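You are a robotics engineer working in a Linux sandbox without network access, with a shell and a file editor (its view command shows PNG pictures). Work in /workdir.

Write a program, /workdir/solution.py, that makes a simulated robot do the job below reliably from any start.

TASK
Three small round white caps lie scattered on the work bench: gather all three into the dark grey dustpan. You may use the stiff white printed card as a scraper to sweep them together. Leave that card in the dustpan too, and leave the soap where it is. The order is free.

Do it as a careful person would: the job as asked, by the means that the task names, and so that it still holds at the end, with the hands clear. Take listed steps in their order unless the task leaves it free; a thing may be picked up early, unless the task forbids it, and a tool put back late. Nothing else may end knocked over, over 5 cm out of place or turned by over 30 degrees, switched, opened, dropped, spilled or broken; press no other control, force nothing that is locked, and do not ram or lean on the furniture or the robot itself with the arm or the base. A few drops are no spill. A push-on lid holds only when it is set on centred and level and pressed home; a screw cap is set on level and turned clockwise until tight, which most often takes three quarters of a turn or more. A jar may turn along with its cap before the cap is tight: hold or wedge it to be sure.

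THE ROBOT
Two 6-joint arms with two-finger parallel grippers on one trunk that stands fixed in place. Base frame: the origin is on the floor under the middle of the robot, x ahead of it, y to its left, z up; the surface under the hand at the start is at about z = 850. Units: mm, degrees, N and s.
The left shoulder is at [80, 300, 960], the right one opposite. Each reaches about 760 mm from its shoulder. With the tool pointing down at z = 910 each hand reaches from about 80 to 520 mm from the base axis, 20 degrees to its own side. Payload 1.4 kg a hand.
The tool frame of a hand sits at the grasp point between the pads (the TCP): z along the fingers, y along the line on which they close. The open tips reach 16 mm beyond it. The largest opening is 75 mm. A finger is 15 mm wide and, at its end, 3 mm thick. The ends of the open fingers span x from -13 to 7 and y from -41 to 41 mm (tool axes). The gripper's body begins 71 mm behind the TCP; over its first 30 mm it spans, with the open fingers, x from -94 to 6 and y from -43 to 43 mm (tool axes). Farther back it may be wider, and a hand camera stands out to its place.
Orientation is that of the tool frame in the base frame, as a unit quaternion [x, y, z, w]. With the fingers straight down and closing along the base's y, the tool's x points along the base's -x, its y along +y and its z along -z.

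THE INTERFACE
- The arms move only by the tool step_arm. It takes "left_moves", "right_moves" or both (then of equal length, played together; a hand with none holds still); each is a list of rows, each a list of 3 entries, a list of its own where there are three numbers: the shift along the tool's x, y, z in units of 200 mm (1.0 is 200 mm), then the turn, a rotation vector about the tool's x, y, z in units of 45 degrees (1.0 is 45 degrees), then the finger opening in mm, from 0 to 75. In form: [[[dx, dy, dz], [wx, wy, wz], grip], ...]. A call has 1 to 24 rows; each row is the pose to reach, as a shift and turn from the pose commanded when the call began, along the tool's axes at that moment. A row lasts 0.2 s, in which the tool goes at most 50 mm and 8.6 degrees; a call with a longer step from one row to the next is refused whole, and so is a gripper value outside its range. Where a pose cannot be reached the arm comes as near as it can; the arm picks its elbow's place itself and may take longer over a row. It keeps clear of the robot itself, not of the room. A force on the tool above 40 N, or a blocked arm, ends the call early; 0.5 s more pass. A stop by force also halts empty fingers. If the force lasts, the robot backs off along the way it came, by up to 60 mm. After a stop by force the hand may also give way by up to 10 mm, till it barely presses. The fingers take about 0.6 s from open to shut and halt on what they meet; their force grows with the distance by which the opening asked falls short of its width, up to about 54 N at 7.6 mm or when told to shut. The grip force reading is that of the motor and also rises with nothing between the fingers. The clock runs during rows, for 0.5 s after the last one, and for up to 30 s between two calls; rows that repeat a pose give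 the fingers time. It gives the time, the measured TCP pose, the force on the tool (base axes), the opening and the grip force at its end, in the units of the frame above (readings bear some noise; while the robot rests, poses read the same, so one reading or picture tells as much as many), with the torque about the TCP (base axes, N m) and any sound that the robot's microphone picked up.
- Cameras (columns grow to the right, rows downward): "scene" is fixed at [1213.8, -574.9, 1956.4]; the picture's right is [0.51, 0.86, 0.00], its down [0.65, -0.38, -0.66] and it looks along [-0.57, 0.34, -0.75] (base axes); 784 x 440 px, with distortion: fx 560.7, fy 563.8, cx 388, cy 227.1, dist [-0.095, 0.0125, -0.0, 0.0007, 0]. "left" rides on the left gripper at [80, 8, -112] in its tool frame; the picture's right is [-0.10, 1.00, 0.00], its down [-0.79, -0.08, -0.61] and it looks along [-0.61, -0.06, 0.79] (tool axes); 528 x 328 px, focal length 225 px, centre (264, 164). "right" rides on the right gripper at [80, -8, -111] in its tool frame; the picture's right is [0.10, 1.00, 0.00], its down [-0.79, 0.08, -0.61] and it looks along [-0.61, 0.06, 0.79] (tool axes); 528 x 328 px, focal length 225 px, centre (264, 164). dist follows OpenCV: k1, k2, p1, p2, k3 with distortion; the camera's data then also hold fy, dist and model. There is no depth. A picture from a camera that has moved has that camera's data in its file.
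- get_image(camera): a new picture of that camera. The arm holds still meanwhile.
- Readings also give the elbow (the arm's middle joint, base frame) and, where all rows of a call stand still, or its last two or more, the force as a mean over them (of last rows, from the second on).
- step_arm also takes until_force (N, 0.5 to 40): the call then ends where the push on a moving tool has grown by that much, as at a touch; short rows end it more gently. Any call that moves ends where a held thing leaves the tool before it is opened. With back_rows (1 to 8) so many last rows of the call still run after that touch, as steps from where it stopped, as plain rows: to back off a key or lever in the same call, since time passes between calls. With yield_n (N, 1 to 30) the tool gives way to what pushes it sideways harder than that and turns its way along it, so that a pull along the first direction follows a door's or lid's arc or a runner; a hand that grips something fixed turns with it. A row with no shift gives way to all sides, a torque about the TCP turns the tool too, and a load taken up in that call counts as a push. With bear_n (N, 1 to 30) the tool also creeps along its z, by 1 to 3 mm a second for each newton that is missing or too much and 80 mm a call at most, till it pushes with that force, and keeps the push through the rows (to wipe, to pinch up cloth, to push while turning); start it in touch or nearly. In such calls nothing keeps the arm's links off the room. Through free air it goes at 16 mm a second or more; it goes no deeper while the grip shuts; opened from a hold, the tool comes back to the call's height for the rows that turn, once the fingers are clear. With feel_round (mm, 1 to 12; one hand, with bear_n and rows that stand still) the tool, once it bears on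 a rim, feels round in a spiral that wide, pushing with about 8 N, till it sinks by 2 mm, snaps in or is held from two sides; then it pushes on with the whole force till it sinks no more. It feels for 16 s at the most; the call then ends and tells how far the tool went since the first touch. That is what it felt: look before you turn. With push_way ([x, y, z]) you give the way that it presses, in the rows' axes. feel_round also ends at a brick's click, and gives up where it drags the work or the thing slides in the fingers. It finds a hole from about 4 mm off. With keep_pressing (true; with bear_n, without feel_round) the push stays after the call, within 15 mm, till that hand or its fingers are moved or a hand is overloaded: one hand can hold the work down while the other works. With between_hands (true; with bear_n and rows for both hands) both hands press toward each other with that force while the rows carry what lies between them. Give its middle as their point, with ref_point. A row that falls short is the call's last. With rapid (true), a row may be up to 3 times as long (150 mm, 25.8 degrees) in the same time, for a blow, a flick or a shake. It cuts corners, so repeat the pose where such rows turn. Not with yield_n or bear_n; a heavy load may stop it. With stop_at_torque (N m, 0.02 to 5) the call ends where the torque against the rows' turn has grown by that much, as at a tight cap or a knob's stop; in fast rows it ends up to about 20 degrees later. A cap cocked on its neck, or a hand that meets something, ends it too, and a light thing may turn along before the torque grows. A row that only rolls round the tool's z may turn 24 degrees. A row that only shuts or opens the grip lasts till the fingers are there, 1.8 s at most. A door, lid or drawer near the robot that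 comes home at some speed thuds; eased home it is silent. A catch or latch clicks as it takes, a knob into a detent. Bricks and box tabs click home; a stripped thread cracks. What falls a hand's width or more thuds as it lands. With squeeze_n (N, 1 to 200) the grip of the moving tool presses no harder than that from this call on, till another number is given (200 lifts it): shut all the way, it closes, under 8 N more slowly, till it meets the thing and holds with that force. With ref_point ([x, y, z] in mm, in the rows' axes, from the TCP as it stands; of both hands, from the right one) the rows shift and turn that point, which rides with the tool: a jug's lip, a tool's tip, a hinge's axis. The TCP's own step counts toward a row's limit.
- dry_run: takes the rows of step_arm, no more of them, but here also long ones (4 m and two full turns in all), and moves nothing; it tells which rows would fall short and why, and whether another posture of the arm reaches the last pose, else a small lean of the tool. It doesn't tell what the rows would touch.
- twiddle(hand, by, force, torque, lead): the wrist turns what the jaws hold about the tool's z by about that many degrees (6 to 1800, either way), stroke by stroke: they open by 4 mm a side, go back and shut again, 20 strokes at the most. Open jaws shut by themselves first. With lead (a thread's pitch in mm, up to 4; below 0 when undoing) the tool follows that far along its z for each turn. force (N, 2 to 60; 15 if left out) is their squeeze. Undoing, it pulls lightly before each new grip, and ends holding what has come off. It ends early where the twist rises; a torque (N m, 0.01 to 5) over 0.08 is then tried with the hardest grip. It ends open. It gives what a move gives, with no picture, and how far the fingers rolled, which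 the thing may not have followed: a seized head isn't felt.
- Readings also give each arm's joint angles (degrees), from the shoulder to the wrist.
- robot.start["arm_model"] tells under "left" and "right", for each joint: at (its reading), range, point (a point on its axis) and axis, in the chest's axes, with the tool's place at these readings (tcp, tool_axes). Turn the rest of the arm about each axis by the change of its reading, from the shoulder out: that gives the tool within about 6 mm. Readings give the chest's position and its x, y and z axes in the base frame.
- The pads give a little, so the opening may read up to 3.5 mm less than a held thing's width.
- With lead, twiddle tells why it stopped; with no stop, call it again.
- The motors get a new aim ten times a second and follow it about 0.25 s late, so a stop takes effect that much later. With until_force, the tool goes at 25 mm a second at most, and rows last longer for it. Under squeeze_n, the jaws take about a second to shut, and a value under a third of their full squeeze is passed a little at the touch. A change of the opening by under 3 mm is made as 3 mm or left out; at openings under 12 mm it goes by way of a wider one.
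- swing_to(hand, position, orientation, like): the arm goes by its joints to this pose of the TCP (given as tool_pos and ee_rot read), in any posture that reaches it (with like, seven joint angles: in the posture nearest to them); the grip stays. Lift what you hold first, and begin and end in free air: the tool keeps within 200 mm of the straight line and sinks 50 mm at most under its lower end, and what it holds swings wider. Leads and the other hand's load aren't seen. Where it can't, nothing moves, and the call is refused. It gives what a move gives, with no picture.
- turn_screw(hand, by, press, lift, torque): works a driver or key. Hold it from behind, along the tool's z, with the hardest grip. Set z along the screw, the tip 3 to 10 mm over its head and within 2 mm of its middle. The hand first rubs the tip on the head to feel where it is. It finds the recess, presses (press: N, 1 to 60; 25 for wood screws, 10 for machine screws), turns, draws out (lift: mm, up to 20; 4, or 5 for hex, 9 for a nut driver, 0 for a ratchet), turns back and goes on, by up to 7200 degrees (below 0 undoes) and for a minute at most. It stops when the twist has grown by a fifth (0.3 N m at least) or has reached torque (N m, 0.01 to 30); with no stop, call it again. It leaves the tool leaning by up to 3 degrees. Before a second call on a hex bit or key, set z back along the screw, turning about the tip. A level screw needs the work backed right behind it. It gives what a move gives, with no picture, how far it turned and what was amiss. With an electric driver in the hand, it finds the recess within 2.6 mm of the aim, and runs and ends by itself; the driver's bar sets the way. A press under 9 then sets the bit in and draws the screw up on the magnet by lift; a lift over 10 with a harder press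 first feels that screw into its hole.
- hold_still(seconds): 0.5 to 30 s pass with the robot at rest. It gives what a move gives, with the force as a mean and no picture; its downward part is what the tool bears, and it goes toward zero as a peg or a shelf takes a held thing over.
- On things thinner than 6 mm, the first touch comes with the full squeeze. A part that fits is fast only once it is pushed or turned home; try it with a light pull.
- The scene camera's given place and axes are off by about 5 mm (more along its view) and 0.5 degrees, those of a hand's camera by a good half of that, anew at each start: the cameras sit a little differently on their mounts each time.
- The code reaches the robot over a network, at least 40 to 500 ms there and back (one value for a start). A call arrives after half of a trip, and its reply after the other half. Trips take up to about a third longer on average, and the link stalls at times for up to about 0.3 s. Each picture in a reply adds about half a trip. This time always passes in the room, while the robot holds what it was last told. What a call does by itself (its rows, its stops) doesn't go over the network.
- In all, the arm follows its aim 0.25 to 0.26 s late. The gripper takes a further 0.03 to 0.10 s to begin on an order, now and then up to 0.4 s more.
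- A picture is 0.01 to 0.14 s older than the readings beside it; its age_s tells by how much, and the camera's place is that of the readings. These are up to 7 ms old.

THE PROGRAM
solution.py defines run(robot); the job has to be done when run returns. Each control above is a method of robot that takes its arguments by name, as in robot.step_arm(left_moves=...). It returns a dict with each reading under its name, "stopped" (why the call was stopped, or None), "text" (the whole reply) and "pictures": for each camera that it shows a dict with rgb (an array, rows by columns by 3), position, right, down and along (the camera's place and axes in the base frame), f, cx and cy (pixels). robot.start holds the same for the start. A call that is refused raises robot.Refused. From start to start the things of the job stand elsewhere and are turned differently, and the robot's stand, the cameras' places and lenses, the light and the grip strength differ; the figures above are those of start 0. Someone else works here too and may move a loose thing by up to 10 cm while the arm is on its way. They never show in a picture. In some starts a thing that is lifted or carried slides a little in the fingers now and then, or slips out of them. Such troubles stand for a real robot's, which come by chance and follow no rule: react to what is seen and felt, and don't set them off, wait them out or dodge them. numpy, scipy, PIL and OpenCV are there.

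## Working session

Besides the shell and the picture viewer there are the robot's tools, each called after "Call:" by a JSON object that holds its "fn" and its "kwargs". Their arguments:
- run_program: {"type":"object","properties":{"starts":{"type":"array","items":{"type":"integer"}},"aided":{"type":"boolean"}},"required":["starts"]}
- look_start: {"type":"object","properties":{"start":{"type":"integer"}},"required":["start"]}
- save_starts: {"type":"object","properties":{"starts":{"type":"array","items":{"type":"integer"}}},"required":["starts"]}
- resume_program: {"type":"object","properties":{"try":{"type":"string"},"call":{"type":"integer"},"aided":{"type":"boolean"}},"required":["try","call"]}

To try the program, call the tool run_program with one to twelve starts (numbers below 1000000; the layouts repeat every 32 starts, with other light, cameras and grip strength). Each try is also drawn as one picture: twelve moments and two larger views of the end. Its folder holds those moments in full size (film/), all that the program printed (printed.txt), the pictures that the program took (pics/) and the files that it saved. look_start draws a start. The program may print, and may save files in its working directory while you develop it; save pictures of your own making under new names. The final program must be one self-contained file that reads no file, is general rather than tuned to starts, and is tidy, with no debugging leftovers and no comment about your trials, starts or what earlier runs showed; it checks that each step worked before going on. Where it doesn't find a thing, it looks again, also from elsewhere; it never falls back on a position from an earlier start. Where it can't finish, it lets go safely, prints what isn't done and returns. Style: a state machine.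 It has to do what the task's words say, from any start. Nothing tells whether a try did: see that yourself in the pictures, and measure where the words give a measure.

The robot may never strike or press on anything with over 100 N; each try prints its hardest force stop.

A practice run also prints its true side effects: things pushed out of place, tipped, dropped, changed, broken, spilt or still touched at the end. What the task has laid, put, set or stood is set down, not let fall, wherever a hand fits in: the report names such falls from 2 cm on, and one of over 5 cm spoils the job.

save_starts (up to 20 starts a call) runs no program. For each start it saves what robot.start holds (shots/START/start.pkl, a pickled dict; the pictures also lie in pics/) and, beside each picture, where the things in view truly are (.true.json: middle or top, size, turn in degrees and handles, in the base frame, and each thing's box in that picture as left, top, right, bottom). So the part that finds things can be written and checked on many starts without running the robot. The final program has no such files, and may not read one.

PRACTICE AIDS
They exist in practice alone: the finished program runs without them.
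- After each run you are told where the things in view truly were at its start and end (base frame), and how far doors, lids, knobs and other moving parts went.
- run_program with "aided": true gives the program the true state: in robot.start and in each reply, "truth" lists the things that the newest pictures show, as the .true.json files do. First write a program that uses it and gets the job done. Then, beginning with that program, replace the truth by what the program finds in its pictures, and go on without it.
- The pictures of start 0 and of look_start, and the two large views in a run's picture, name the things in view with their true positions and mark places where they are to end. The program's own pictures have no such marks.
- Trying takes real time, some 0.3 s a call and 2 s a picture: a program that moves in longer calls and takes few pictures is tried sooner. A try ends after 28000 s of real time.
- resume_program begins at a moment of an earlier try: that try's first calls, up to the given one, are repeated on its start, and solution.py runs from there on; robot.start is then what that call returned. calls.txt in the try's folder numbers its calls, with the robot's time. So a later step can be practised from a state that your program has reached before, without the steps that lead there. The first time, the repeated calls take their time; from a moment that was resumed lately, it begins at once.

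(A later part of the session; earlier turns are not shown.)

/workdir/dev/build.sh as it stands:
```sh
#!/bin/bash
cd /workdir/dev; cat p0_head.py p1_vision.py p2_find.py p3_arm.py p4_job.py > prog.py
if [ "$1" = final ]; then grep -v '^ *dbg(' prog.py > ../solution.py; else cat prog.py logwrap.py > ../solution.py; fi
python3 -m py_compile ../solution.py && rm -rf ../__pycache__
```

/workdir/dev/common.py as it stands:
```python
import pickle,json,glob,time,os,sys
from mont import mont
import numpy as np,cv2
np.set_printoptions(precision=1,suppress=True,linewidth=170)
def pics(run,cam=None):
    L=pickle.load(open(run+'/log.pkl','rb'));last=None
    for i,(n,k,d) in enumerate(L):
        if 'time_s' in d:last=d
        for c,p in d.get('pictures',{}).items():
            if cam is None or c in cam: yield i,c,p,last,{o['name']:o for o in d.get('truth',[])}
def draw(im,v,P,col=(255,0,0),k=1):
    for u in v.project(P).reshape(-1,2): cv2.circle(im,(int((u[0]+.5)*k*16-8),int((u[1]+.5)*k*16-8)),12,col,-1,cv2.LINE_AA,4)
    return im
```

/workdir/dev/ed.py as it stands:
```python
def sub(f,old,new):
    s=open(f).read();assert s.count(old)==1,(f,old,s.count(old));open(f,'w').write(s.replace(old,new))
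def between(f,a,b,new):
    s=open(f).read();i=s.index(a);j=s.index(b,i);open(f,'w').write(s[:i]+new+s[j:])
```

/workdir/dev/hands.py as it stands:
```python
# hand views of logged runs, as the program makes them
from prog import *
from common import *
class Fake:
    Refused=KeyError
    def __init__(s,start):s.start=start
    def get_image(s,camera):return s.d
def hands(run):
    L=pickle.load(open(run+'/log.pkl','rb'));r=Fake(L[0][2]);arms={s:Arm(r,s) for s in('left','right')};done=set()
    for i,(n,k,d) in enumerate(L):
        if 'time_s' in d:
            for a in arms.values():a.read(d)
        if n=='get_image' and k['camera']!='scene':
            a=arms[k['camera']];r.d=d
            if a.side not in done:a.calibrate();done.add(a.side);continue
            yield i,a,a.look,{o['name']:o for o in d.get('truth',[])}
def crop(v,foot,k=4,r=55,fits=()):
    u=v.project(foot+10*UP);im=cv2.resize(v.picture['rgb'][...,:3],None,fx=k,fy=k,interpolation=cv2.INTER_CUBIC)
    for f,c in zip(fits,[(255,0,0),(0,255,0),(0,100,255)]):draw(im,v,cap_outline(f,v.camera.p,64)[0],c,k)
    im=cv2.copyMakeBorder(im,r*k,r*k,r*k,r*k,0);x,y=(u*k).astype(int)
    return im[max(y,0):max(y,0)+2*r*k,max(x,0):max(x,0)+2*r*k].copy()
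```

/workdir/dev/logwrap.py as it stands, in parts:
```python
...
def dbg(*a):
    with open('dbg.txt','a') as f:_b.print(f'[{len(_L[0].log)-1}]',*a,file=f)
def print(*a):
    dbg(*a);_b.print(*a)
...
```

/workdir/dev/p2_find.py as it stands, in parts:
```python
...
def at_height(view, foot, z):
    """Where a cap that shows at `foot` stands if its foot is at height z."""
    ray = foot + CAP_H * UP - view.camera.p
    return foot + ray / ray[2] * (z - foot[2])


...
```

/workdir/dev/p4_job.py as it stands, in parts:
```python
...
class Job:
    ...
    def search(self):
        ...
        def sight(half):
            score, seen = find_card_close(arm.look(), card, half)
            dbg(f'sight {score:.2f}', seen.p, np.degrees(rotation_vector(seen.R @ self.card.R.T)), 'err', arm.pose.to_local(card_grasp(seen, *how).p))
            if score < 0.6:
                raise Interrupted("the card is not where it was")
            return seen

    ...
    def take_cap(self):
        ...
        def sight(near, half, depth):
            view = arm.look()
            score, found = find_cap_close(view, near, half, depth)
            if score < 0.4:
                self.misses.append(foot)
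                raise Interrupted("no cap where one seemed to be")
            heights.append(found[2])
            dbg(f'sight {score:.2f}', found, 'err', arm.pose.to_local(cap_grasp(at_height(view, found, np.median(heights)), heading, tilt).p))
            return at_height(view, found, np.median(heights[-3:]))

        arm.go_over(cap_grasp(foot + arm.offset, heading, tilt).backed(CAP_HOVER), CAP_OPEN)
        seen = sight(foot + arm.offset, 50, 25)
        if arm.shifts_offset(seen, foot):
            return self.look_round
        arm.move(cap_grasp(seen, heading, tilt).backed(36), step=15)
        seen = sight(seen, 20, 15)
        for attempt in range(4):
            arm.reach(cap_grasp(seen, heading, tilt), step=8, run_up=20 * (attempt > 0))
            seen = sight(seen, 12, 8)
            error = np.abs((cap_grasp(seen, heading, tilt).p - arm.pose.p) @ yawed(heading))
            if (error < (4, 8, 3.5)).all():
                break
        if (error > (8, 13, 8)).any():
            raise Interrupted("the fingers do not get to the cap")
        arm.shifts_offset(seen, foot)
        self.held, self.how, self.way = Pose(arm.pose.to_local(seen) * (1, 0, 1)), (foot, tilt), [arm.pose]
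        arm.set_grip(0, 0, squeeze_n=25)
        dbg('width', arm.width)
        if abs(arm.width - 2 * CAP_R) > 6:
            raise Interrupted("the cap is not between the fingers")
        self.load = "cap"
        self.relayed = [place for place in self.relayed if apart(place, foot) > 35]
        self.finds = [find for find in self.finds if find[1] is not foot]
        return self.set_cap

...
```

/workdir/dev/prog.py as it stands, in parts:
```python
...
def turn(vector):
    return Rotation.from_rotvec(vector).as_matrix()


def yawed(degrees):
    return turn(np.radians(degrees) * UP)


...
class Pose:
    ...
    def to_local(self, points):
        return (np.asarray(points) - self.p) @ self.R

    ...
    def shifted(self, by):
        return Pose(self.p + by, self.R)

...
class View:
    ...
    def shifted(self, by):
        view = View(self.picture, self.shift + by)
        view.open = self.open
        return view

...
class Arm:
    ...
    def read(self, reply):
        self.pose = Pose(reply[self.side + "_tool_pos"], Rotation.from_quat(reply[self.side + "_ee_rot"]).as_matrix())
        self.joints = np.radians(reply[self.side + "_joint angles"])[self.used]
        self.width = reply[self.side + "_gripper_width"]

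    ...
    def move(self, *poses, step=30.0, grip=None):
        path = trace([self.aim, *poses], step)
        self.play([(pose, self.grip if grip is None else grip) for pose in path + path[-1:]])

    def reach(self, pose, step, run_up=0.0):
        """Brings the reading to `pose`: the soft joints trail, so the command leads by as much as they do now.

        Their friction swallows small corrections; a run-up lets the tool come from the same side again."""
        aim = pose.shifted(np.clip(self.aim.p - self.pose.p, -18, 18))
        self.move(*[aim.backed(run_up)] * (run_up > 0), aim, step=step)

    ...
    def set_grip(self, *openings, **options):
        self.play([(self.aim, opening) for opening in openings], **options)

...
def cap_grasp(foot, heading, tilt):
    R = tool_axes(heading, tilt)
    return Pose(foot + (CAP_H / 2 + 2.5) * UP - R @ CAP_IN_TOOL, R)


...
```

```bash
cd /workdir/dev; cat > t26.py <<'EOF'
from hands import *
import re
R=[]
def aims(L):
    aim={s:Pose(L[0][2][s+'_tool_pos'],Rotation.from_quat(L[0][2][s+'_ee_rot']).as_matrix()) for s in('left','right')};out=[]
    for n,k,d in L:
        if n=='swing_to': aim[k['hand']]=Pose(k['position'],Rotation.from_quat(k['orientation']).as_matrix())
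        if n=='step_arm':
            for s in aim:
                if s+'_moves' in k:
                    r=k[s+'_moves'][-1];aim[s]=aim[s]@Pose(np.array(r[0])*200,turn(np.radians(45*np.array(r[1]))))
        out.append(dict(aim))
    return out
for run in sorted(sum((glob.glob('../runs/%s_*'%a) for a in sys.argv[1:]),[])):
    T=open(run+'/dbg.txt').read();L=pickle.load(open(run+'/log.pkl','rb'));A=aims(L)
    for blk in T.split('STATE ')[1:]:
        m=re.search(r'\[(\d+)\] width ([\d.]+)',blk)
        if not blk.startswith('take_cap') or not m: continue
        i=int(m[1]);side=re.search(r'plan (\w+)',blk)[1]
        js=[int(j) for j in re.findall(r'\[(\d+)\] sight',blk)]
        err=np.array(re.findall(r'err \[(.*?)\]',blk)[-1].split(),float)
        a,b=L[i-2][2],L[i][2];h=A[i][side].R[:,2];H=yawed(np.degrees(np.arctan2(h[1],h[0])))
        P=lambda j:np.array(L[j][2][side+'_tool_pos'])
        lead=lambda j:(A[j][side].p-P(j))@H
        R.append((*((P(i)-P(i-2))@H),*lead(i-2),*lead(js[1]-1),*(np.array(a[side+'_ft_force'])@H),*err,len(js),*lead(i)))
R=np.array(R);R=R[np.argsort(-R[:,0])]
print('slide | lead before closing | lead at 2nd station | force | err | n | lead after')
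for r in list(R[:28])+list(R[28::9]):print(r[:3],r[3:6],r[6:9],r[9:12],r[12:15],int(r[15]),r[16:])
np.save('/tmp/R.npy',R)
EOF
python3 t26.py 013 014 018 021 022
```

```text
slide | lead before closing | lead at 2nd station | force | err | n | lead after
[11.9 -4.7 -1.8] [  8.   -2.1 -14.9] [ 1.2 -1.3 -5. ] [-9.4  0.5  2.8] [2.4 0.3 1.8] 3 [ -3.9   2.6 -13.1]
[ 7.1 -2.   0. ] [ 4.9  0.8 -8.7] [ 1.2 -1.4 -6.5] [-8.1 -0.1  1.1] [ 0.9  1.9 -2.9] 5 [-2.2  2.9 -8.7]
[ 6.8 -1.6 -1.3] [  4.1  -0.5 -10.9] [-0.2  3.2 -7. ] [-9.7  2.4  1.3] [-2.  -2.6  1.5] 4 [-2.7  1.  -9.6]
[ 6.7  1.6 -0.6] [  4.5  -0.3 -11.5] [ 1.9  0.9 -4.3] [-7.8 -1.1  2.4] [-1.1 -1.8  0.9] 5 [ -2.1  -1.9 -10.9]
[ 6.4 -0.6 -0.4] [ 5.9  0.8 -7.8] [ 3.2  1.2 -3.5] [ 1.8 -0.5  3.2] [-3.1  0.4  0.6] 4 [-0.5  1.4 -7.4]
[ 6.2 -0.5 -0.7] [ 4.5 -1.7 -8.5] [ 3.7  0.6 -1.6] [-7.8  0.5  1.5] [ 2.8 -1.2 -0.9] 6 [-1.7 -1.2 -7.8]
[ 5.9  5.1 -0.9] [  3.7  -3.9 -16.7] [-0.2 -2.  -6.9] [-8.5 -1.8  4.7] [ 0.5 -1.5  1.8] 4 [ -2.2  -9.1 -15.8]
[ 5.7 -0.3 -0.7] [ 3.7  1.7 -8.6] [-0.8  2.2 -7.6] [-6.1  0.4  1.7] [-0.6 -1.  -0.2] 4 [-2.   2.1 -7.9]
[ 5.5  2.1 -0.7] [  2.3   0.5 -10.7] [-0.1  2.1 -9.2] [-8.3 -1.3  1.6] [-1.5 -1.1 -0. ] 4 [ -3.2  -1.6 -10. ]
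[ 4.9 -2.1  0.3] [ 4.3  1.6 -9.6] [ 1.   2.1 -7.4] [-6.6  5.5  0.7] [ 0.7  2.1 -1.3] 4 [-0.5  3.7 -9.9]
[ 4.6 -1.6  0.2] [  4.3   0.4 -10. ] [ 0.1  0.7 -8.7] [-6.3  6.5  1.5] [-2.7  0.2  0. ] 3 [ -0.4   2.  -10.2]
[ 4.5 -1.3 -0.4] [ 3.2  1.  -8.7] [-0.4 -0.3 -8.2] [-8.3 -0.2  2.1] [-2.1  2.  -0.5] 4 [-1.3  2.3 -8.3]
[ 4.3  2.5 -0.4] [  2.    0.5 -14. ] [-1.1  1.9 -8.3] [-3.8 -1.   3.8] [ 2.8 -2.7 -1.3] 3 [ -2.3  -2.  -13.6]
[ 4.3 -1.3 -0.1] [ 3.1 -1.6 -8.2] [-1.2 -1.6 -6.8] [-7.4  1.9  1.6] [-2.4  0.4  0.2] 4 [-1.2 -0.3 -8.1]
[ 4.3 -0.1  1.7] [ 4.3 -0.  -0.1] [ 3.8  0.  -0.5] [-4.9  0.1  0.1] [ 1.6 -3.  -2.3] 3 [-0.   0.  -1.8]
[ 4.2 -2.4  0.1] [ 4.3 -1.2 -8.8] [ 0.   1.1 -7.2] [-6.6  6.   1.5] [-1.  -3.  -0.9] 4 [ 0.1  1.1 -8.9]
[ 4.1  1.7 -0.1] [ 4.   0.9 -5.6] [ 2.2  3.3 -3.4] [-8.6 -1.6  1.4] [-0.5 -3.5  0.2] 3 [-0.1 -0.8 -5.5]
[ 4.   1.1 -0.2] [ 3.6 -1.  -7.3] [-0.6 -1.2 -6.7] [-4.   0.5  3.3] [-1.9  0.7 -1.3] 4 [-0.4 -2.1 -7.1]
[ 4.  -3.  -1.5] [ 4.  -1.4 -6.3] [ 1.6  0.2 -2.4] [-5.2  4.   0.4] [-2.2 -4.4  2.5] 3 [-0.   1.6 -4.8]
[4.  1.4 0.6] [ 3.7  0.3 -3.6] [ 3.8 -1.  -1.6] [-5.4 -2.1 -1.4] [0.1 2.7 1.4] 3 [-0.3 -1.1 -4.2]
[ 3.9  3.2 -0.4] [ 3.1 -1.5 -8.2] [ 2.2  2.7 -3.7] [-7.3  0.6  1.5] [ 0.4 -1.1 -0.4] 5 [-0.8 -4.7 -7.8]
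[3.9 0.2 1.6] [ 3.7  0.7 -1.9] [ 3.7 -0.4 -1.9] [-7.7 -0.9 -0.1] [ 2.1  0.4 -3. ] 3 [-0.1  0.5 -3.5]
[ 3.9  3.8 -0.1] [  2.5   1.7 -11.3] [-0.1  2.9 -7.9] [-7.7 -1.1  1.8] [ 1.9 -2.3 -1.6] 3 [ -1.4  -2.1 -11.2]
[ 3.8 -1.5 -0.3] [ 3.2 -3.8 -4.2] [ 3.2 -2.  -1.6] [-5.5  1.1  0. ] [ 1.9 -2.4  2.1] 3 [-0.6 -2.3 -3.9]
[ 3.8  0.7 -0.3] [  1.9  -1.1 -10. ] [-0.7 -1.3 -6.8] [7.7 0.6 7.1] [-2.2  0.4 -2.2] 5 [-1.9 -1.8 -9.7]
[ 3.8 -0.3 -0.5] [ 2.3 -0.7 -4.9] [ 2.4 -0.1 -3.6] [-7.8  0.6  0.2] [-0.  -3.4  0.7] 3 [-1.5 -0.4 -4.4]
[ 3.7 -0.2 -0.1] [  3.7   2.6 -10.4] [ 0.4  1.5 -7.8] [-5.8  5.2  1.2] [-0.8  1.1  0.1] 4 [  0.    2.7 -10.3]
[3.6 0.1 0.7] [ 4.  -1.4 -3.4] [ 4.  -1.2 -2.4] [-6.5  0.2  0.2] [-1.8 -0.2  1.3] 3 [ 0.4 -1.5 -4.1]
[ 3.6 -1.  -0.6] [ 2.6  1.4 -4.2] [ 2.2  0.7 -4.8] [-5.7 -0.3  0. ] [-0.1  1.8 -1.1] 3 [-1.   2.3 -3.6]
[ 3.2  0.8 -0.2] [ 2.7 -0.5 -4.8] [-0.2  0.7 -5.1] [-4.3  0.7  2.6] [-1.9 -2.3 -1.3] 4 [-0.5 -1.3 -4.6]
[2.9 1.1 0.9] [ 3.9  0.1 -3.1] [ 3.6  0.4 -1.2] [-5.6 -2.6  0.3] [ 3.8 -1.   1.7] 3 [ 1.  -1.1 -4. ]
[ 2.8 -0.4  0.2] [ 2.   1.5 -5.4] [ 1.3  1.4 -5.4] [-8.6 -0.7 -0.4] [-0.1  0.2 -3.1] 3 [-0.7  1.9 -5.6]
[ 2.6 -2.9 -0.8] [  0.4   1.4 -13.6] [-0.5  2.4 -8.1] [-2.4  0.8  4.3] [ 3.7 -0.3 -0.8] 3 [ -2.1   4.3 -12.8]
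[2.1 0.2 1.2] [ 4.1 -1.3 -0.9] [ 4.8 -2.2  0.8] [-5.2  0.   0.4] [ 3.7  1.2 -0.3] 3 [ 2.  -1.4 -2.1]
[ 1.9 -0.1  0. ] [-1.4 -2.3 -8.6] [ 0.6 -1.9 -6.7] [-2.2  0.4  2.4] [ 0.8 -0.4  1.8] 3 [-3.3 -2.2 -8.6]
[ 1.6 -1.1 -0.7] [-0.1  2.2 -8.4] [ 0.6  1.7 -6.6] [-1.4  0.1  3.8] [ 1.7  3.4 -0.9] 3 [-1.7  3.3 -7.7]
[ 1.5  0.1 -0.5] [-0.9  1.1 -5.7] [-0.6  0.2 -6.2] [-1.3 -0.7  1.8] [-0.4  2.7 -1.7] 3 [-2.3  1.  -5.2]
[ 1.2 -0.9 -1.9] [ 1.6  1.8 -9.4] [-0.5 -0.2 -9.7] [-4.2  6.3  0.1] [-0.4  1.3 -0.9] 3 [ 0.3  2.7 -7.5]
[ 1.   0.8 -0.4] [ 0.8 -1.1 -6.9] [-0.6 -1.  -6.8] [-2.  -0.3  2.3] [-1.4  0.2  0.5] 3 [-0.3 -2.  -6.5]
[ 0.8  1.7 -0.6] [ -0.3   2.  -11. ] [-0.9  1.  -7.9] [-1.6 -1.   3.2] [ 2.   0.4 -1.3] 3 [ -1.1   0.3 -10.4]
[ 0.7  0.7 -0.7] [-0.7 -2.5 -6.3] [-0.  -1.6 -6.8] [-2.1 -1.   1. ] [ 0.9 -3.3 -0.8] 3 [-1.4 -3.2 -5.6]
[ 0.5  0.8 -0.4] [-0.5 -1.5 -6.9] [-0.1 -2.5 -7.3] [-2.   0.5  0.8] [-3.4  1.4  0.2] 3 [-1.  -2.2 -6.5]
[ 0.4  0.3 -0.7] [-0.9 -0.5 -7.4] [-1.1 -0.5 -8.2] [0.9 0.1 2.6] [-0.4 -1.8 -0.7] 3 [-1.3 -0.9 -6.7]
[ 0.3 -0.  -3.2] [-1.1 -0.4 -7.5] [ 1.7 -1.1 -3.9] [-2.3  1.   1.3] [0.4 1.2 0.1] 4 [-1.4 -0.4 -4.3]
[ 0.2  0.7 -1.5] [-1.2 -1.6 -7.4] [ 0.8 -2.5 -6.9] [-1.7  0.4  1.5] [-0.7 -1.   2.3] 4 [-1.3 -2.3 -5.9]
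[ 0.1  0.1 -1.4] [-2.   1.4 -4.9] [-0.7  0.4 -5.3] [ 1.  -0.1  2. ] [-0.3  1.6 -0.2] 4 [-2.   1.2 -3.5]
[ 0.  -0.4 -1.6] [-1.6 -0.4 -5.1] [-1.1  0.2 -4.7] [0.1 0.1 1.1] [-0.2 -0.9 -1.6] 3 [-1.6  0.  -3.5]
[-0.   0.1 -0.3] [-1.3  0.5 -4.1] [-1.2  0.4 -4.5] [-1.2 -0.6  1.9] [-1.1  0.2 -1.3] 3 [-1.3  0.4 -3.8]
[-0.1 -1.1 -1.9] [-1.3 -1.8 -6.6] [-0.5 -1.4 -6.5] [0.4 0.7 1.8] [ 2.4 -2.1 -0.4] 3 [-1.1 -0.7 -4.7]
[-0.3 -1.2 -2.5] [-1.2  0.3 -8.3] [-0.  -0.1 -7.6] [-0.1  0.8  2. ] [1.3 3.7 0.1] 3 [-0.9  1.5 -5.8]
[-0.5 -0.2 -1.1] [-1.7 -0.1 -6.6] [-0.6 -0.4 -6.8] [0.3 1.  1.1] [ 2.   2.1 -1. ] 3 [-1.2  0.1 -5.5]
[-0.8  0.1 -1.8] [-1.8  1.7 -5.6] [-0.9  2.  -4. ] [ 0.3 -1.5  2. ] [ 2.8 -2.5  0.7] 3 [-1.1  1.6 -3.8]
[-1.3  0.7 -4. ] [-1.4 -0.2 -7.4] [ 4.3 -0.8 -1.4] [-0.8  0.4  2. ] [3.  1.2 1. ] 4 [-0.1 -0.9 -3.4]
```

```bash
cd /workdir/dev; python3 - <<'EOF'
from ed import *
f='p4_job.py'
sub(f,'''            return at_height(view, found, np.median(heights[-3:]))
''','''            return at_height(view, found, np.median(heights[-3:])) if len(heights) > 2 else found
''')
between(f,'''        for attempt in range(4):
            arm.reach(cap_grasp''','''        self.relayed = [place for place in self.relayed''','''        grasp = cap_grasp(sight(seen, 20, 15), heading, tilt)
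XX''') if 0 else None
sub(f,'''        self.held, self.how, self.way = Pose(arm.pose.to_local(seen) * (1, 0, 1)), (foot, tilt), [arm.pose]
        arm.set_grip(0, 0, squeeze_n=25)
''','''        # A hand that friction holds short of its command creeps on while the fingers shut, so the lead is taken out.
        ahead = yawed(heading)[:, 0]
        arm.move(arm.aim.shifted(ahead * (ahead @ (cap_grasp(seen, heading, tilt).p - arm.aim.p) - 1)))
        arm.set_grip(0, 0, squeeze_n=25)
''')
sub(f,'''        self.load = "cap"
''','''        self.load, self.held = "cap", Pose(arm.pose.to_local(seen) * (1, 0, 1))
        self.how, self.way = (foot, tilt), [arm.pose]
''')
sub(f,"dbg('width', arm.width)","dbg('width', arm.width, 'rest', arm.pose.to_local(cap_grasp(seen, heading, tilt).p))")
EOF
./build.sh; awk 'length>120{print FILENAME":"FNR": "length": "$0}' p[0-4]_*.py | grep -v "dbg("; sed -n '/def take_cap/,/def set_cap/p' p4_job.py | grep -v dbg
```

```text
    def take_cap(self):
        foot = min(self.caps(False), key=lambda foot: apart(foot, self.right.pivots[0]))
        obstacles = self.obstacles(but=foot)
        direct = plan_cap(self.right, obstacles, foot, self.pan_spots())
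        relayed = plan_cap(self.left, obstacles, foot, self.relay_spots(foot))
        near = apart(foot, self.right.pivots[0]) < 560
        arm = self.use(self.right if direct[0] < np.inf and (near or direct[0] < relayed[0] + 5) else self.left)
        cost, heading, tilt = direct if arm is self.right else relayed
        if cost == np.inf:
            self.misses.append(foot)
            raise Interrupted("a cap is out of reach")

        heights = []

        def sight(near, half, depth):
            view = arm.look()
            score, found = find_cap_close(view, near, half, depth)
            if score < 0.4:
                self.misses.append(foot)
                raise Interrupted("no cap where one seemed to be")
            heights.append(found[2])
            return at_height(view, found, np.median(heights[-3:])) if len(heights) > 2 else found

        arm.go_over(cap_grasp(foot + arm.offset, heading, tilt).backed(CAP_HOVER), CAP_OPEN)
        seen = sight(foot + arm.offset, 50, 25)
        if arm.shifts_offset(seen, foot):
            return self.look_round
        arm.move(cap_grasp(seen, heading, tilt).backed(36), step=15)
        seen = sight(seen, 20, 15)
        for attempt in range(4):
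            arm.reach(cap_grasp(seen, heading, tilt), step=8, run_up=20 * (attempt > 0))
            seen = sight(seen, 12, 8)
            error = np.abs((cap_grasp(seen, heading, tilt).p - arm.pose.p) @ yawed(heading))
            if (error < (4, 8, 3.5)).all():
                break
        if (error > (8, 13, 8)).any():
            raise Interrupted("the fingers do not get to the cap")
        arm.shifts_offset(seen, foot)
        # A hand that friction holds short of its command creeps on while the fingers shut, so the lead is taken out.
        ahead = yawed(heading)[:, 0]
        arm.move(arm.aim.shifted(ahead * (ahead @ (cap_grasp(seen, heading, tilt).p - arm.aim.p) - 1)))
        arm.set_grip(0, 0, squeeze_n=25)
        if abs(arm.width - 2 * CAP_R) > 6:
            raise Interrupted("the cap is not between the fingers")
        self.load, self.held = "cap", Pose(arm.pose.to_local(seen) * (1, 0, 1))
        self.how, self.way = (foot, tilt), [arm.pose]
        self.relayed = [place for place in self.relayed if apart(place, foot) > 35]
        self.finds = [find for find in self.finds if find[1] is not foot]
        return self.set_cap

    def set_cap(self):
```

Call:
{"fn": "run_program", "kwargs": {"starts": [98,100,101,102,103,104,105,106,107,108,109,110]}}

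```text
start 98: the program ran to its end; ended at 197 s after 135 calls; force stops 0; side effects: none; picture: runs/023_start98/film.png
truly, at the start (base frame, mm): lime shampoo cap middle [410.0, 70.0, 860.0], turned 90.0 degrees; dustpan middle [486.0, -182.0, 882.0], turned 82.0 degrees; gummy bottle cap middle [560.0, 220.0, 860.0], turned 90.0 degrees; musk shampoo cap middle [430.0, 190.0, 860.0], turned 90.0 degrees; shelf care card middle [550.0, 80.0, 914.0], turned 90.0 degrees; shea soap box middle [550.0, 80.0, 882.0], turned 90.0 degrees; self-inking stamp middle [670.0, -420.0, 894.0], turned -90.0 degrees; stamp's sprung foot middle [670.0, -420.0, 869.0], slid to -0.0 (shut 0.0, open 12.0); dusty rose soap pack middle [730.0, 295.0, 879.0], turned 90.0 degrees; dusty lemon soap pack middle [740.0, 180.0, 878.0], turned 90.0 degrees; sticky herbal soap pack middle [730.0, -80.0, 878.0], turned 90.0 degrees; dusty aqua soap pack middle [720.0, 50.0, 878.0], turned 90.0 degrees
truly, at the end (base frame, mm): lime shampoo cap middle [483.0, -113.0, 864.0], turned 72.0 degrees; dustpan middle [485.0, -182.0, 882.0], turned 82.0 degrees; gummy bottle cap middle [431.0, -162.0, 863.0], turned 112.0 degrees; musk shampoo cap middle [414.0, -99.0, 864.0], turned 36.0 degrees; shelf care card middle [545.0, -135.0, 854.0], turned 81.0 degrees
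truly, parts that move: stamp's sprung foot slides from 0 (shut) to 12 (open) mm: -0 at the start, -0 to -0 on the way, -0 at the end; scan key slides from 0 (shut) to 2 (open) mm: -0 at the start, -0 to -0 on the way, -0 at the end
Done: the three caps and the card lie in the dustpan.

start 100: the program ran to its end; ended at 203 s after 127 calls; force stops 0; side effects: none; picture: runs/023_start100/film.png
truly, at the start (base frame, mm): lime shampoo cap middle [360.0, 20.0, 860.0], turned 90.0 degrees; dustpan middle [424.0, -285.0, 882.0], turned 77.0 degrees; gummy bottle cap middle [510.0, 170.0, 860.0], turned 90.0 degrees; musk shampoo cap middle [380.0, 140.0, 860.0], turned 90.0 degrees; shelf care card middle [500.0, 30.0, 914.0], turned 90.0 degrees; shea soap box middle [500.0, 30.0, 882.0], turned 90.0 degrees; dusty rose soap pack middle [680.0, 245.0, 879.0], turned 90.0 degrees; sticky herbal soap pack middle [680.0, -130.0, 878.0], turned 90.0 degrees; self-inking stamp middle [620.0, -470.0, 894.0], turned -90.0 degrees; dusty lemon soap pack middle [690.0, 130.0, 878.0], turned 90.0 degrees; stamp's sprung foot middle [620.0, -470.0, 869.0], slid to -0.0 (shut 0.0, open 12.0); dusty aqua soap pack middle [670.0, 0.0, 878.0], turned 90.0 degrees; wad of shrink film middle [800.0, 303.0, 855.0], its own corners [[783.0, 291.0, 850.0], [818.0, 334.0, 858.0], [827.0, 312.0, 859.0], [775.0, 272.0, 852.0]], 24% lying open
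truly, at the end (base frame, mm): lime shampoo cap middle [425.0, -214.0, 864.0], turned 55.0 degrees; dustpan middle [424.0, -285.0, 882.0], turned 77.0 degrees; gummy bottle cap middle [393.0, -262.0, 864.0], turned 114.0 degrees; musk shampoo cap middle [360.0, -201.0, 864.0], turned 79.0 degrees; shelf care card middle [482.0, -244.0, 854.0], turned 75.0 degrees
truly, parts that move: stamp's sprung foot slides from 0 (shut) to 12 (open) mm: -0 at the start, -0 to -0 on the way, -0 at the end; kitchen scale tare button slides from 0 (shut) to 2 (open) mm: -0 at the start, -0 to -0 on the way, -0 at the end
Done: the three caps and the card lie in the dustpan.

start 101: the program ran to its end; ended at 177 s after 115 calls; force stops 0; side effects: none; picture: runs/023_start101/film.png
truly, at the start (base frame, mm): lime shampoo cap middle [360.0, 20.0, 860.0], turned 90.0 degrees; dustpan middle [449.0, -227.0, 882.0], turned -90.0 degrees; gummy bottle cap middle [510.0, 170.0, 860.0], turned 90.0 degrees; musk shampoo cap middle [380.0, 140.0, 860.0], turned 90.0 degrees; shelf care card middle [500.0, 30.0, 914.0], turned 90.0 degrees; self-inking stamp middle [620.0, -470.0, 894.0], turned -90.0 degrees; stamp's sprung foot middle [620.0, -470.0, 869.0], slid to -0.0 (shut 0.0, open 12.0); shea soap box middle [500.0, 30.0, 882.0], turned 90.0 degrees; dusty rose soap pack middle [680.0, 245.0, 879.0], turned 90.0 degrees; sticky herbal soap pack middle [680.0, -130.0, 878.0], turned 90.0 degrees; dusty lemon soap pack middle [690.0, 130.0, 878.0], turned 90.0 degrees; dusty aqua soap pack middle [670.0, 0.0, 878.0], turned 90.0 degrees; wad of shrink film middle [800.0, 303.0, 855.0], its own corners [[783.0, 291.0, 850.0], [818.0, 334.0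, 858.0], [827.0, 312.0, 859.0], [775.0, 272.0, 852.0]], 24% lying open; scan key middle [800.0, -370.0, 879.0], slid to -0.0 (shut 0.0, open 2.0)
truly, at the end (base frame, mm): lime shampoo cap middle [434.0, -291.0, 864.0], turned 46.0 degrees; dustpan middle [448.0, -228.0, 882.0], turned -90.0 degrees; gummy bottle cap middle [401.0, -247.0, 864.0], turned 102.0 degrees; musk shampoo cap middle [364.0, -292.0, 864.0], turned 30.0 degrees; shelf care card middle [501.0, -284.0, 854.0], turned 90.0 degrees
truly, parts that move: stamp's sprung foot slides from 0 (shut) to 12 (open) mm: -0 at the start, -0 to -0 on the way, -0 at the end; scan key slides from 0 (shut) to 2 (open) mm: -0 at the start, -0 to -0 on the way, -0 at the end
Done: the three caps and the card lie in the dustpan.

start 102: the program ran to its end; ended at 211 s after 144 calls; force stops 0; side effects: none; picture: runs/023_start102/film.png
truly, at the start (base frame, mm): lime shampoo cap middle [460.0, 70.0, 860.0], turned 90.0 degrees; dustpan middle [503.0, -374.0, 882.0], turned 78.0 degrees; gummy bottle cap middle [610.0, 220.0, 860.0], turned 90.0 degrees; musk shampoo cap middle [480.0, 190.0, 860.0], turned 90.0 degrees; shelf care card middle [600.0, 80.0, 914.0], turned 90.0 degrees; shea soap box middle [600.0, 80.0, 882.0], turned 90.0 degrees; dusty rose soap pack middle [780.0, 295.0, 879.0], turned 90.0 degrees; dusty lemon soap pack middle [790.0, 180.0, 878.0], turned 90.0 degrees; self-inking stamp middle [720.0, -420.0, 894.0], turned -90.0 degrees; stamp's sprung foot middle [720.0, -420.0, 869.0], slid to -0.0 (shut 0.0, open 12.0); dusty aqua soap pack middle [770.0, 50.0, 878.0], turned 90.0 degrees
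truly, at the end (base frame, mm): lime shampoo cap middle [510.0, -306.0, 864.0], turned 47.0 degrees; dustpan middle [509.0, -382.0, 882.0], turned 79.0 degrees; gummy bottle cap middle [483.0, -356.0, 864.0], turned 86.0 degrees; musk shampoo cap middle [441.0, -292.0, 864.0], turned 32.0 degrees; shelf care card middle [568.0, -333.0, 854.0], turned 79.0 degrees
truly, parts that move: stamp's sprung foot slides from 0 (shut) to 12 (open) mm: -0 at the start, -0 to -0 on the way, -0 at the end; top pedestal drawer slides from 0 (shut) to 455 (open) mm: 0 at the start, 0 to 0 on the way, 0 at the end; scan key slides from 0 (shut) to 2 (open) mm: -0 at the start, -0 to -0 on the way, -0 at the end
Done: the three caps and the card lie in the dustpan.

start 103: the program ran to its end; ended at 212 s after 139 calls; force stops 0; side effects: none; picture: runs/023_start103/film.png
truly, at the start (base frame, mm): lime shampoo cap middle [410.0, 20.0, 860.0], turned 90.0 degrees; dustpan middle [454.0, -256.0, 882.0], turned 89.0 degrees; gummy bottle cap middle [560.0, 170.0, 860.0], turned 90.0 degrees; musk shampoo cap middle [430.0, 140.0, 860.0], turned 90.0 degrees; shelf care card middle [550.0, 30.0, 914.0], turned 90.0 degrees; shea soap box middle [550.0, 30.0, 882.0], turned 90.0 degrees; self-inking stamp middle [670.0, -470.0, 894.0], turned -90.0 degrees; stamp's sprung foot middle [670.0, -470.0, 869.0], slid to -0.0 (shut 0.0, open 12.0); dusty rose soap pack middle [730.0, 245.0, 879.0], turned 90.0 degrees; sticky herbal soap pack middle [730.0, -130.0, 878.0], turned 90.0 degrees; dusty lemon soap pack middle [740.0, 130.0, 878.0], turned 90.0 degrees; dusty aqua soap pack middle [720.0, 0.0, 878.0], turned 90.0 degrees
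truly, at the end (base frame, mm): lime shampoo cap middle [439.0, -182.0, 864.0], turned 64.0 degrees; dustpan middle [454.0, -256.0, 882.0], turned 89.0 degrees; gummy bottle cap middle [406.0, -226.0, 864.0], turned -61.0 degrees; musk shampoo cap middle [371.0, -184.0, 864.0], turned 33.0 degrees; shelf care card middle [504.0, -201.0, 854.0], turned 90.0 degrees
truly, parts that move: stamp's sprung foot slides from 0 (shut) to 12 (open) mm: -0 at the start, -0 to -0 on the way, -0 at the end; scan key slides from 0 (shut) to 2 (open) mm: -0 at the start, -0 to -0 on the way, -0 at the end; kitchen scale tare button slides from 0 (shut) to 2 (open) mm: -0 at the start, -0 to -0 on the way, -0 at the end
Done: the three caps and the card lie in the dustpan.

start 104: the program ran to its end; ended at 192 s after 140 calls; force stops 0; side effects: none; picture: runs/023_start104/film.png
truly, at the start (base frame, mm): lime shampoo cap middle [460.0, 170.0, 860.0], turned 90.0 degrees; dustpan middle [508.0, -281.0, 882.0], turned 73.0 degrees; gummy bottle cap middle [610.0, 320.0, 860.0], turned 90.0 degrees; musk shampoo cap middle [480.0, 290.0, 860.0], turned 90.0 degrees; shelf care card middle [600.0, 180.0, 914.0], turned 90.0 degrees; shea soap box middle [600.0, 180.0, 882.0], turned 90.0 degrees; dusty lemon soap pack middle [790.0, 280.0, 878.0], turned 90.0 degrees; dusty rose soap pack middle [780.0, 395.0, 879.0], turned 90.0 degrees; dusty aqua soap pack middle [770.0, 150.0, 878.0], turned 90.0 degrees; self-inking stamp middle [720.0, -320.0, 894.0], turned -90.0 degrees; stamp's sprung foot middle [720.0, -320.0, 869.0], slid to -0.0 (shut 0.0, open 12.0)
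truly, at the end (base frame, mm): lime shampoo cap middle [490.0, -199.0, 864.0], turned 34.0 degrees; dustpan middle [507.0, -283.0, 882.0], turned 74.0 degrees; gummy bottle cap middle [479.0, -246.0, 864.0], turned -89.0 degrees; musk shampoo cap middle [433.0, -222.0, 864.0], turned 12.0 degrees; shelf care card middle [558.0, -239.0, 854.0], turned 73.0 degrees
truly, parts that move: stamp's sprung foot slides from 0 (shut) to 12 (open) mm: -0 at the start, -0 to -0 on the way, -0 at the end; scan key slides from 0 (shut) to 2 (open) mm: -0 at the start, -0 to -0 on the way, -0 at the end; print key slides from 0 (shut) to 2 (open) mm: -0 at the start, -0 to -0 on the way, -0 at the end; top pedestal drawer slides from 0 (shut) to 455 (open) mm: 0 at the start, 0 to 0 on the way, 0 at the end
Done: the three caps and the card lie in the dustpan.

start 105: the program ran to its end; ended at 188 s after 121 calls; force stops 0; side effects: none; picture: runs/023_start105/film.png
truly, at the start (base frame, mm): lime shampoo cap middle [360.0, 20.0, 860.0], turned 90.0 degrees; dustpan middle [431.0, -234.0, 882.0], turned -95.0 degrees; gummy bottle cap middle [510.0, 170.0, 860.0], turned 90.0 degrees; musk shampoo cap middle [380.0, 140.0, 860.0], turned 90.0 degrees; shelf care card middle [500.0, 30.0, 914.0], turned 90.0 degrees; stamp's sprung foot middle [620.0, -470.0, 869.0], slid to -0.0 (shut 0.0, open 12.0); self-inking stamp middle [620.0, -470.0, 894.0], turned -90.0 degrees; dusty rose soap pack middle [680.0, 245.0, 879.0], turned 90.0 degrees; shea soap box middle [500.0, 30.0, 882.0], turned 90.0 degrees; sticky herbal soap pack middle [680.0, -130.0, 878.0], turned 90.0 degrees; dusty lemon soap pack middle [690.0, 130.0, 878.0], turned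 90.0 degrees; wad of shrink film middle [800.0, 303.0, 855.0], its own corners [[783.0, 291.0, 850.0], [818.0, 334.0, 858.0], [827.0, 312.0, 859.0], [775.0, 272.0, 852.0]], 24% lying open; dusty aqua soap pack middle [670.0, 0.0, 878.0], turned 90.0 degrees
truly, at the end (base frame, mm): lime shampoo cap middle [404.0, -297.0, 864.0], turned 44.0 degrees; dustpan middle [432.0, -232.0, 882.0], turned -95.0 degrees; gummy bottle cap middle [376.0, -241.0, 864.0], turned 101.0 degrees; musk shampoo cap middle [338.0, -290.0, 864.0], turned 18.0 degrees; shelf care card middle [478.0, -297.0, 854.0], turned 84.0 degrees
truly, parts that move: stamp's sprung foot slides from 0 (shut) to 12 (open) mm: -0 at the start, -0 to -0 on the way, -0 at the end
Done: the three caps and the card lie in the dustpan.

start 106: the program ran to its end; ended at 197 s after 127 calls; force stops 0; side effects: none; picture: runs/023_start106/film.png
truly, at the start (base frame, mm): lime shampoo cap middle [410.0, -30.0, 860.0], turned 90.0 degrees; dustpan middle [473.0, -417.0, 882.0], turned 83.0 degrees; gummy bottle cap middle [560.0, 120.0, 860.0], turned 90.0 degrees; musk shampoo cap middle [430.0, 90.0, 860.0], turned 90.0 degrees; shelf care card middle [550.0, -20.0, 914.0], turned 90.0 degrees; shea soap box middle [550.0, -20.0, 882.0], turned 90.0 degrees; self-inking stamp middle [670.0, -520.0, 894.0], turned -90.0 degrees; stamp's sprung foot middle [670.0, -520.0, 869.0], slid to -0.0 (shut 0.0, open 12.0); sticky herbal soap pack middle [730.0, -180.0, 878.0], turned 90.0 degrees; dusty rose soap pack middle [730.0, 195.0, 879.0], turned 90.0 degrees; dusty aqua soap pack middle [720.0, -50.0, 878.0], turned 90.0 degrees; dusty lemon soap pack middle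 [740.0, 80.0, 878.0], turned 90.0 degrees
truly, at the end (base frame, mm): lime shampoo cap middle [460.0, -333.0, 864.0], turned 45.0 degrees; dustpan middle [473.0, -417.0, 882.0], turned 83.0 degrees; gummy bottle cap middle [453.0, -366.0, 872.0], turned -107.0 degrees; musk shampoo cap middle [408.0, -344.0, 864.0], turned 53.0 degrees; shelf care card middle [532.0, -367.0, 854.0], turned 83.0 degrees
truly, parts that move: stamp's sprung foot slides from 0 (shut) to 12 (open) mm: -0 at the start, -0 to -0 on the way, -0 at the end; scan key slides from 0 (shut) to 2 (open) mm: -0 at the start, -0 to -0 on the way, -0 at the end; kitchen scale tare button slides from 0 (shut) to 2 (open) mm: -0 at the start, -0 to -0 on the way, -0 at the end
Done: the three caps and the card lie in the dustpan.

start 107: the program ran to its end; ended at 175 s after 117 calls; force stops 0; side effects: none; picture: runs/023_start107/film.png
truly, at the start (base frame, mm): lime shampoo cap middle [410.0, -30.0, 860.0], turned 90.0 degrees; dustpan middle [500.0, -358.0, 882.0], turned 90.0 degrees; gummy bottle cap middle [560.0, 120.0, 860.0], turned 90.0 degrees; musk shampoo cap middle [430.0, 90.0, 860.0], turned 90.0 degrees; shelf care card middle [550.0, -20.0, 914.0], turned 90.0 degrees; shea soap box middle [550.0, -20.0, 882.0], turned 90.0 degrees; self-inking stamp middle [670.0, -520.0, 894.0], turned -90.0 degrees; stamp's sprung foot middle [670.0, -520.0, 869.0], slid to -0.0 (shut 0.0, open 12.0); dusty rose soap pack middle [730.0, 195.0, 879.0], turned 90.0 degrees; sticky herbal soap pack middle [730.0, -180.0, 878.0], turned 90.0 degrees; dusty aqua soap pack middle [720.0, -50.0, 878.0], turned 90.0 degrees; dusty lemon soap pack middle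 [740.0, 80.0, 878.0], turned 90.0 degrees
truly, at the end (base frame, mm): lime shampoo cap middle [488.0, -295.0, 864.0], turned 54.0 degrees; dustpan middle [497.0, -365.0, 882.0], turned 90.0 degrees; gummy bottle cap middle [463.0, -341.0, 864.0], turned -46.0 degrees; musk shampoo cap middle [422.0, -298.0, 864.0], turned 45.0 degrees; shelf care card middle [547.0, -307.0, 854.0], turned 91.0 degrees
truly, parts that move: stamp's sprung foot slides from 0 (shut) to 12 (open) mm: -0 at the start, -0 to -0 on the way, -0 at the end; scan key slides from 0 (shut) to 2 (open) mm: -0 at the start, -0 to -0 on the way, -0 at the end; kitchen scale tare button slides from 0 (shut) to 2 (open) mm: -0 at the start, -0 to -0 on the way, -0 at the end
Done: the three caps and the card lie in the dustpan.

start 108: the program ran to its end; ended at 194 s after 144 calls; force stops 0; side effects: none; picture: runs/023_start108/film.png
truly, at the start (base frame, mm): lime shampoo cap middle [410.0, 20.0, 860.0], turned 90.0 degrees; dustpan middle [500.0, -308.0, 882.0], turned 90.0 degrees; gummy bottle cap middle [560.0, 170.0, 860.0], turned 90.0 degrees; musk shampoo cap middle [430.0, 140.0, 860.0], turned 90.0 degrees; shelf care card middle [550.0, 30.0, 914.0], turned 90.0 degrees; shea soap box middle [550.0, 30.0, 882.0], turned 90.0 degrees; self-inking stamp middle [670.0, -470.0, 894.0], turned -90.0 degrees; stamp's sprung foot middle [670.0, -470.0, 869.0], slid to -0.0 (shut 0.0, open 12.0); dusty rose soap pack middle [730.0, 245.0, 879.0], turned 90.0 degrees; sticky herbal soap pack middle [730.0, -130.0, 878.0], turned 90.0 degrees; dusty lemon soap pack middle [740.0, 130.0, 878.0], turned 90.0 degrees; dusty aqua soap pack middle [720.0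, 0.0, 878.0], turned 90.0 degrees
truly, at the end (base frame, mm): lime shampoo cap middle [480.0, -236.0, 864.0], turned 55.0 degrees; dustpan middle [500.0, -308.0, 882.0], turned 90.0 degrees; gummy bottle cap middle [452.0, -275.0, 864.0], turned -69.0 degrees; musk shampoo cap middle [414.0, -235.0, 864.0], turned 41.0 degrees; shelf care card middle [551.0, -252.0, 854.0], turned 87.0 degrees
truly, parts that move: stamp's sprung foot slides from 0 (shut) to 12 (open) mm: -0 at the start, -0 to -0 on the way, -0 at the end; scan key slides from 0 (shut) to 2 (open) mm: -0 at the start, -0 to -0 on the way, -0 at the end; kitchen scale tare button slides from 0 (shut) to 2 (open) mm: -0 at the start, -0 to -0 on the way, -0 at the end
Done: the three caps and the card lie in the dustpan.

start 109: the program ran to its end; ended at 236 s after 142 calls; force stops 0; side effects: none; picture: runs/023_start109/film.png
truly, at the start (base frame, mm): lime shampoo cap middle [460.0, 70.0, 860.0], turned 90.0 degrees; dustpan middle [508.0, -245.0, 882.0], turned -87.0 degrees; gummy bottle cap middle [610.0, 220.0, 860.0], turned 90.0 degrees; musk shampoo cap middle [480.0, 190.0, 860.0], turned 90.0 degrees; shelf care card middle [600.0, 80.0, 914.0], turned 90.0 degrees; shea soap box middle [600.0, 80.0, 882.0], turned 90.0 degrees; dusty rose soap pack middle [780.0, 295.0, 879.0], turned 90.0 degrees; dusty lemon soap pack middle [790.0, 180.0, 878.0], turned 90.0 degrees; self-inking stamp middle [720.0, -420.0, 894.0], turned -90.0 degrees; stamp's sprung foot middle [720.0, -420.0, 869.0], slid to -0.0 (shut 0.0, open 12.0); dusty aqua soap pack middle [770.0, 50.0, 878.0], turned 90.0 degrees
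truly, at the end (base frame, mm): lime shampoo cap middle [499.0, -315.0, 864.0], turned 45.0 degrees; dustpan middle [505.0, -248.0, 882.0], turned -86.0 degrees; gummy bottle cap middle [444.0, -265.0, 863.0], turned -83.0 degrees; musk shampoo cap middle [431.0, -323.0, 864.0], turned 28.0 degrees; shelf care card middle [561.0, -301.0, 854.0], turned 94.0 degrees
truly, parts that move: stamp's sprung foot slides from 0 (shut) to 12 (open) mm: -0 at the start, -0 to -0 on the way, -0 at the end
Done: the three caps and the card lie in the dustpan.

start 110: the program ran to its end; ended at 196 s after 115 calls; force stops 0; side effects: none; picture: runs/023_start110/film.png
truly, at the start (base frame, mm): lime shampoo cap middle [460.0, -30.0, 860.0], turned 90.0 degrees; dustpan middle [499.0, -350.0, 882.0], turned 93.0 degrees; gummy bottle cap middle [610.0, 120.0, 860.0], turned 90.0 degrees; musk shampoo cap middle [480.0, 90.0, 860.0], turned 90.0 degrees; shelf care card middle [600.0, -20.0, 914.0], turned 90.0 degrees; shea soap box middle [600.0, -20.0, 882.0], turned 90.0 degrees; self-inking stamp middle [720.0, -520.0, 894.0], turned -90.0 degrees; stamp's sprung foot middle [720.0, -520.0, 869.0], slid to -0.0 (shut 0.0, open 12.0); dusty rose soap pack middle [780.0, 195.0, 879.0], turned 90.0 degrees; sticky herbal soap pack middle [780.0, -180.0, 878.0], turned 90.0 degrees; dusty aqua soap pack middle [770.0, -50.0, 878.0], turned 90.0 degrees
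truly, at the end (base frame, mm): lime shampoo cap middle [477.0, -290.0, 864.0], turned 58.0 degrees; dustpan middle [496.0, -352.0, 882.0], turned 93.0 degrees; gummy bottle cap middle [457.0, -338.0, 864.0], turned 4.0 degrees; musk shampoo cap middle [425.0, -293.0, 864.0], turned 49.0 degrees; shelf care card middle [552.0, -289.0, 854.0], turned 91.0 degrees
truly, parts that move: stamp's sprung foot slides from 0 (shut) to 12 (open) mm: -0 at the start, -0 to -0 on the way, -0 at the end; scan key slides from 0 (shut) to 2 (open) mm: -0 at the start, -0 to -0 on the way, -0 at the end; kitchen scale tare button slides from 0 (shut) to 2 (open) mm: -0 at the start, -0 to -0 on the way, -0 at the end
Done: the three caps and the card lie in the dustpan.
```

```bash
cd /workdir/dev; ls; wc -l p*.py; cat build.sh; ls ../runs | tail -5
```

```text
attic
build.sh
common.py
crops.py
ed.py
ev.py
exp2.py
fake.py
faults.py
fb.sh
fingerfit.py
hands.py
kin.py
lib0.py
logwrap.py
mont.py
p0_head.py
p1_vision.py
p2_find.py
p3_arm.py
p4_job.py
pandata.pkl
prog.py
rect.py
scenes.py
show.py
st.py
t1.py
t10.py
t11.py
t12.py
t13.py
t14.py
t15.py
t16.py
t17.py
t18.py
t19.py
t2.py
t20.py
t21.py
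t22.py
t23.py
t24.py
t25.py
t26.py
t3.py
t4.py
t5.py
t6.py
t7.py
t8.py
t9.py
truecam.py
   220 p0_head.py
   136 p1_vision.py
   192 p2_find.py
   383 p3_arm.py
   449 p4_job.py
  1380 prog.py
  2760 total
#!/bin/bash
cd /workdir/dev; cat p0_head.py p1_vision.py p2_find.py p3_arm.py p4_job.py > prog.py
if [ "$1" = final ]; then grep -v '^ *dbg(' prog.py > ../solution.py; else cat prog.py logwrap.py > ../solution.py; fi
python3 -m py_compile ../solution.py && rm -rf ../__pycache__
023_start107
023_start108
023_start109
023_start110
023_start98
```

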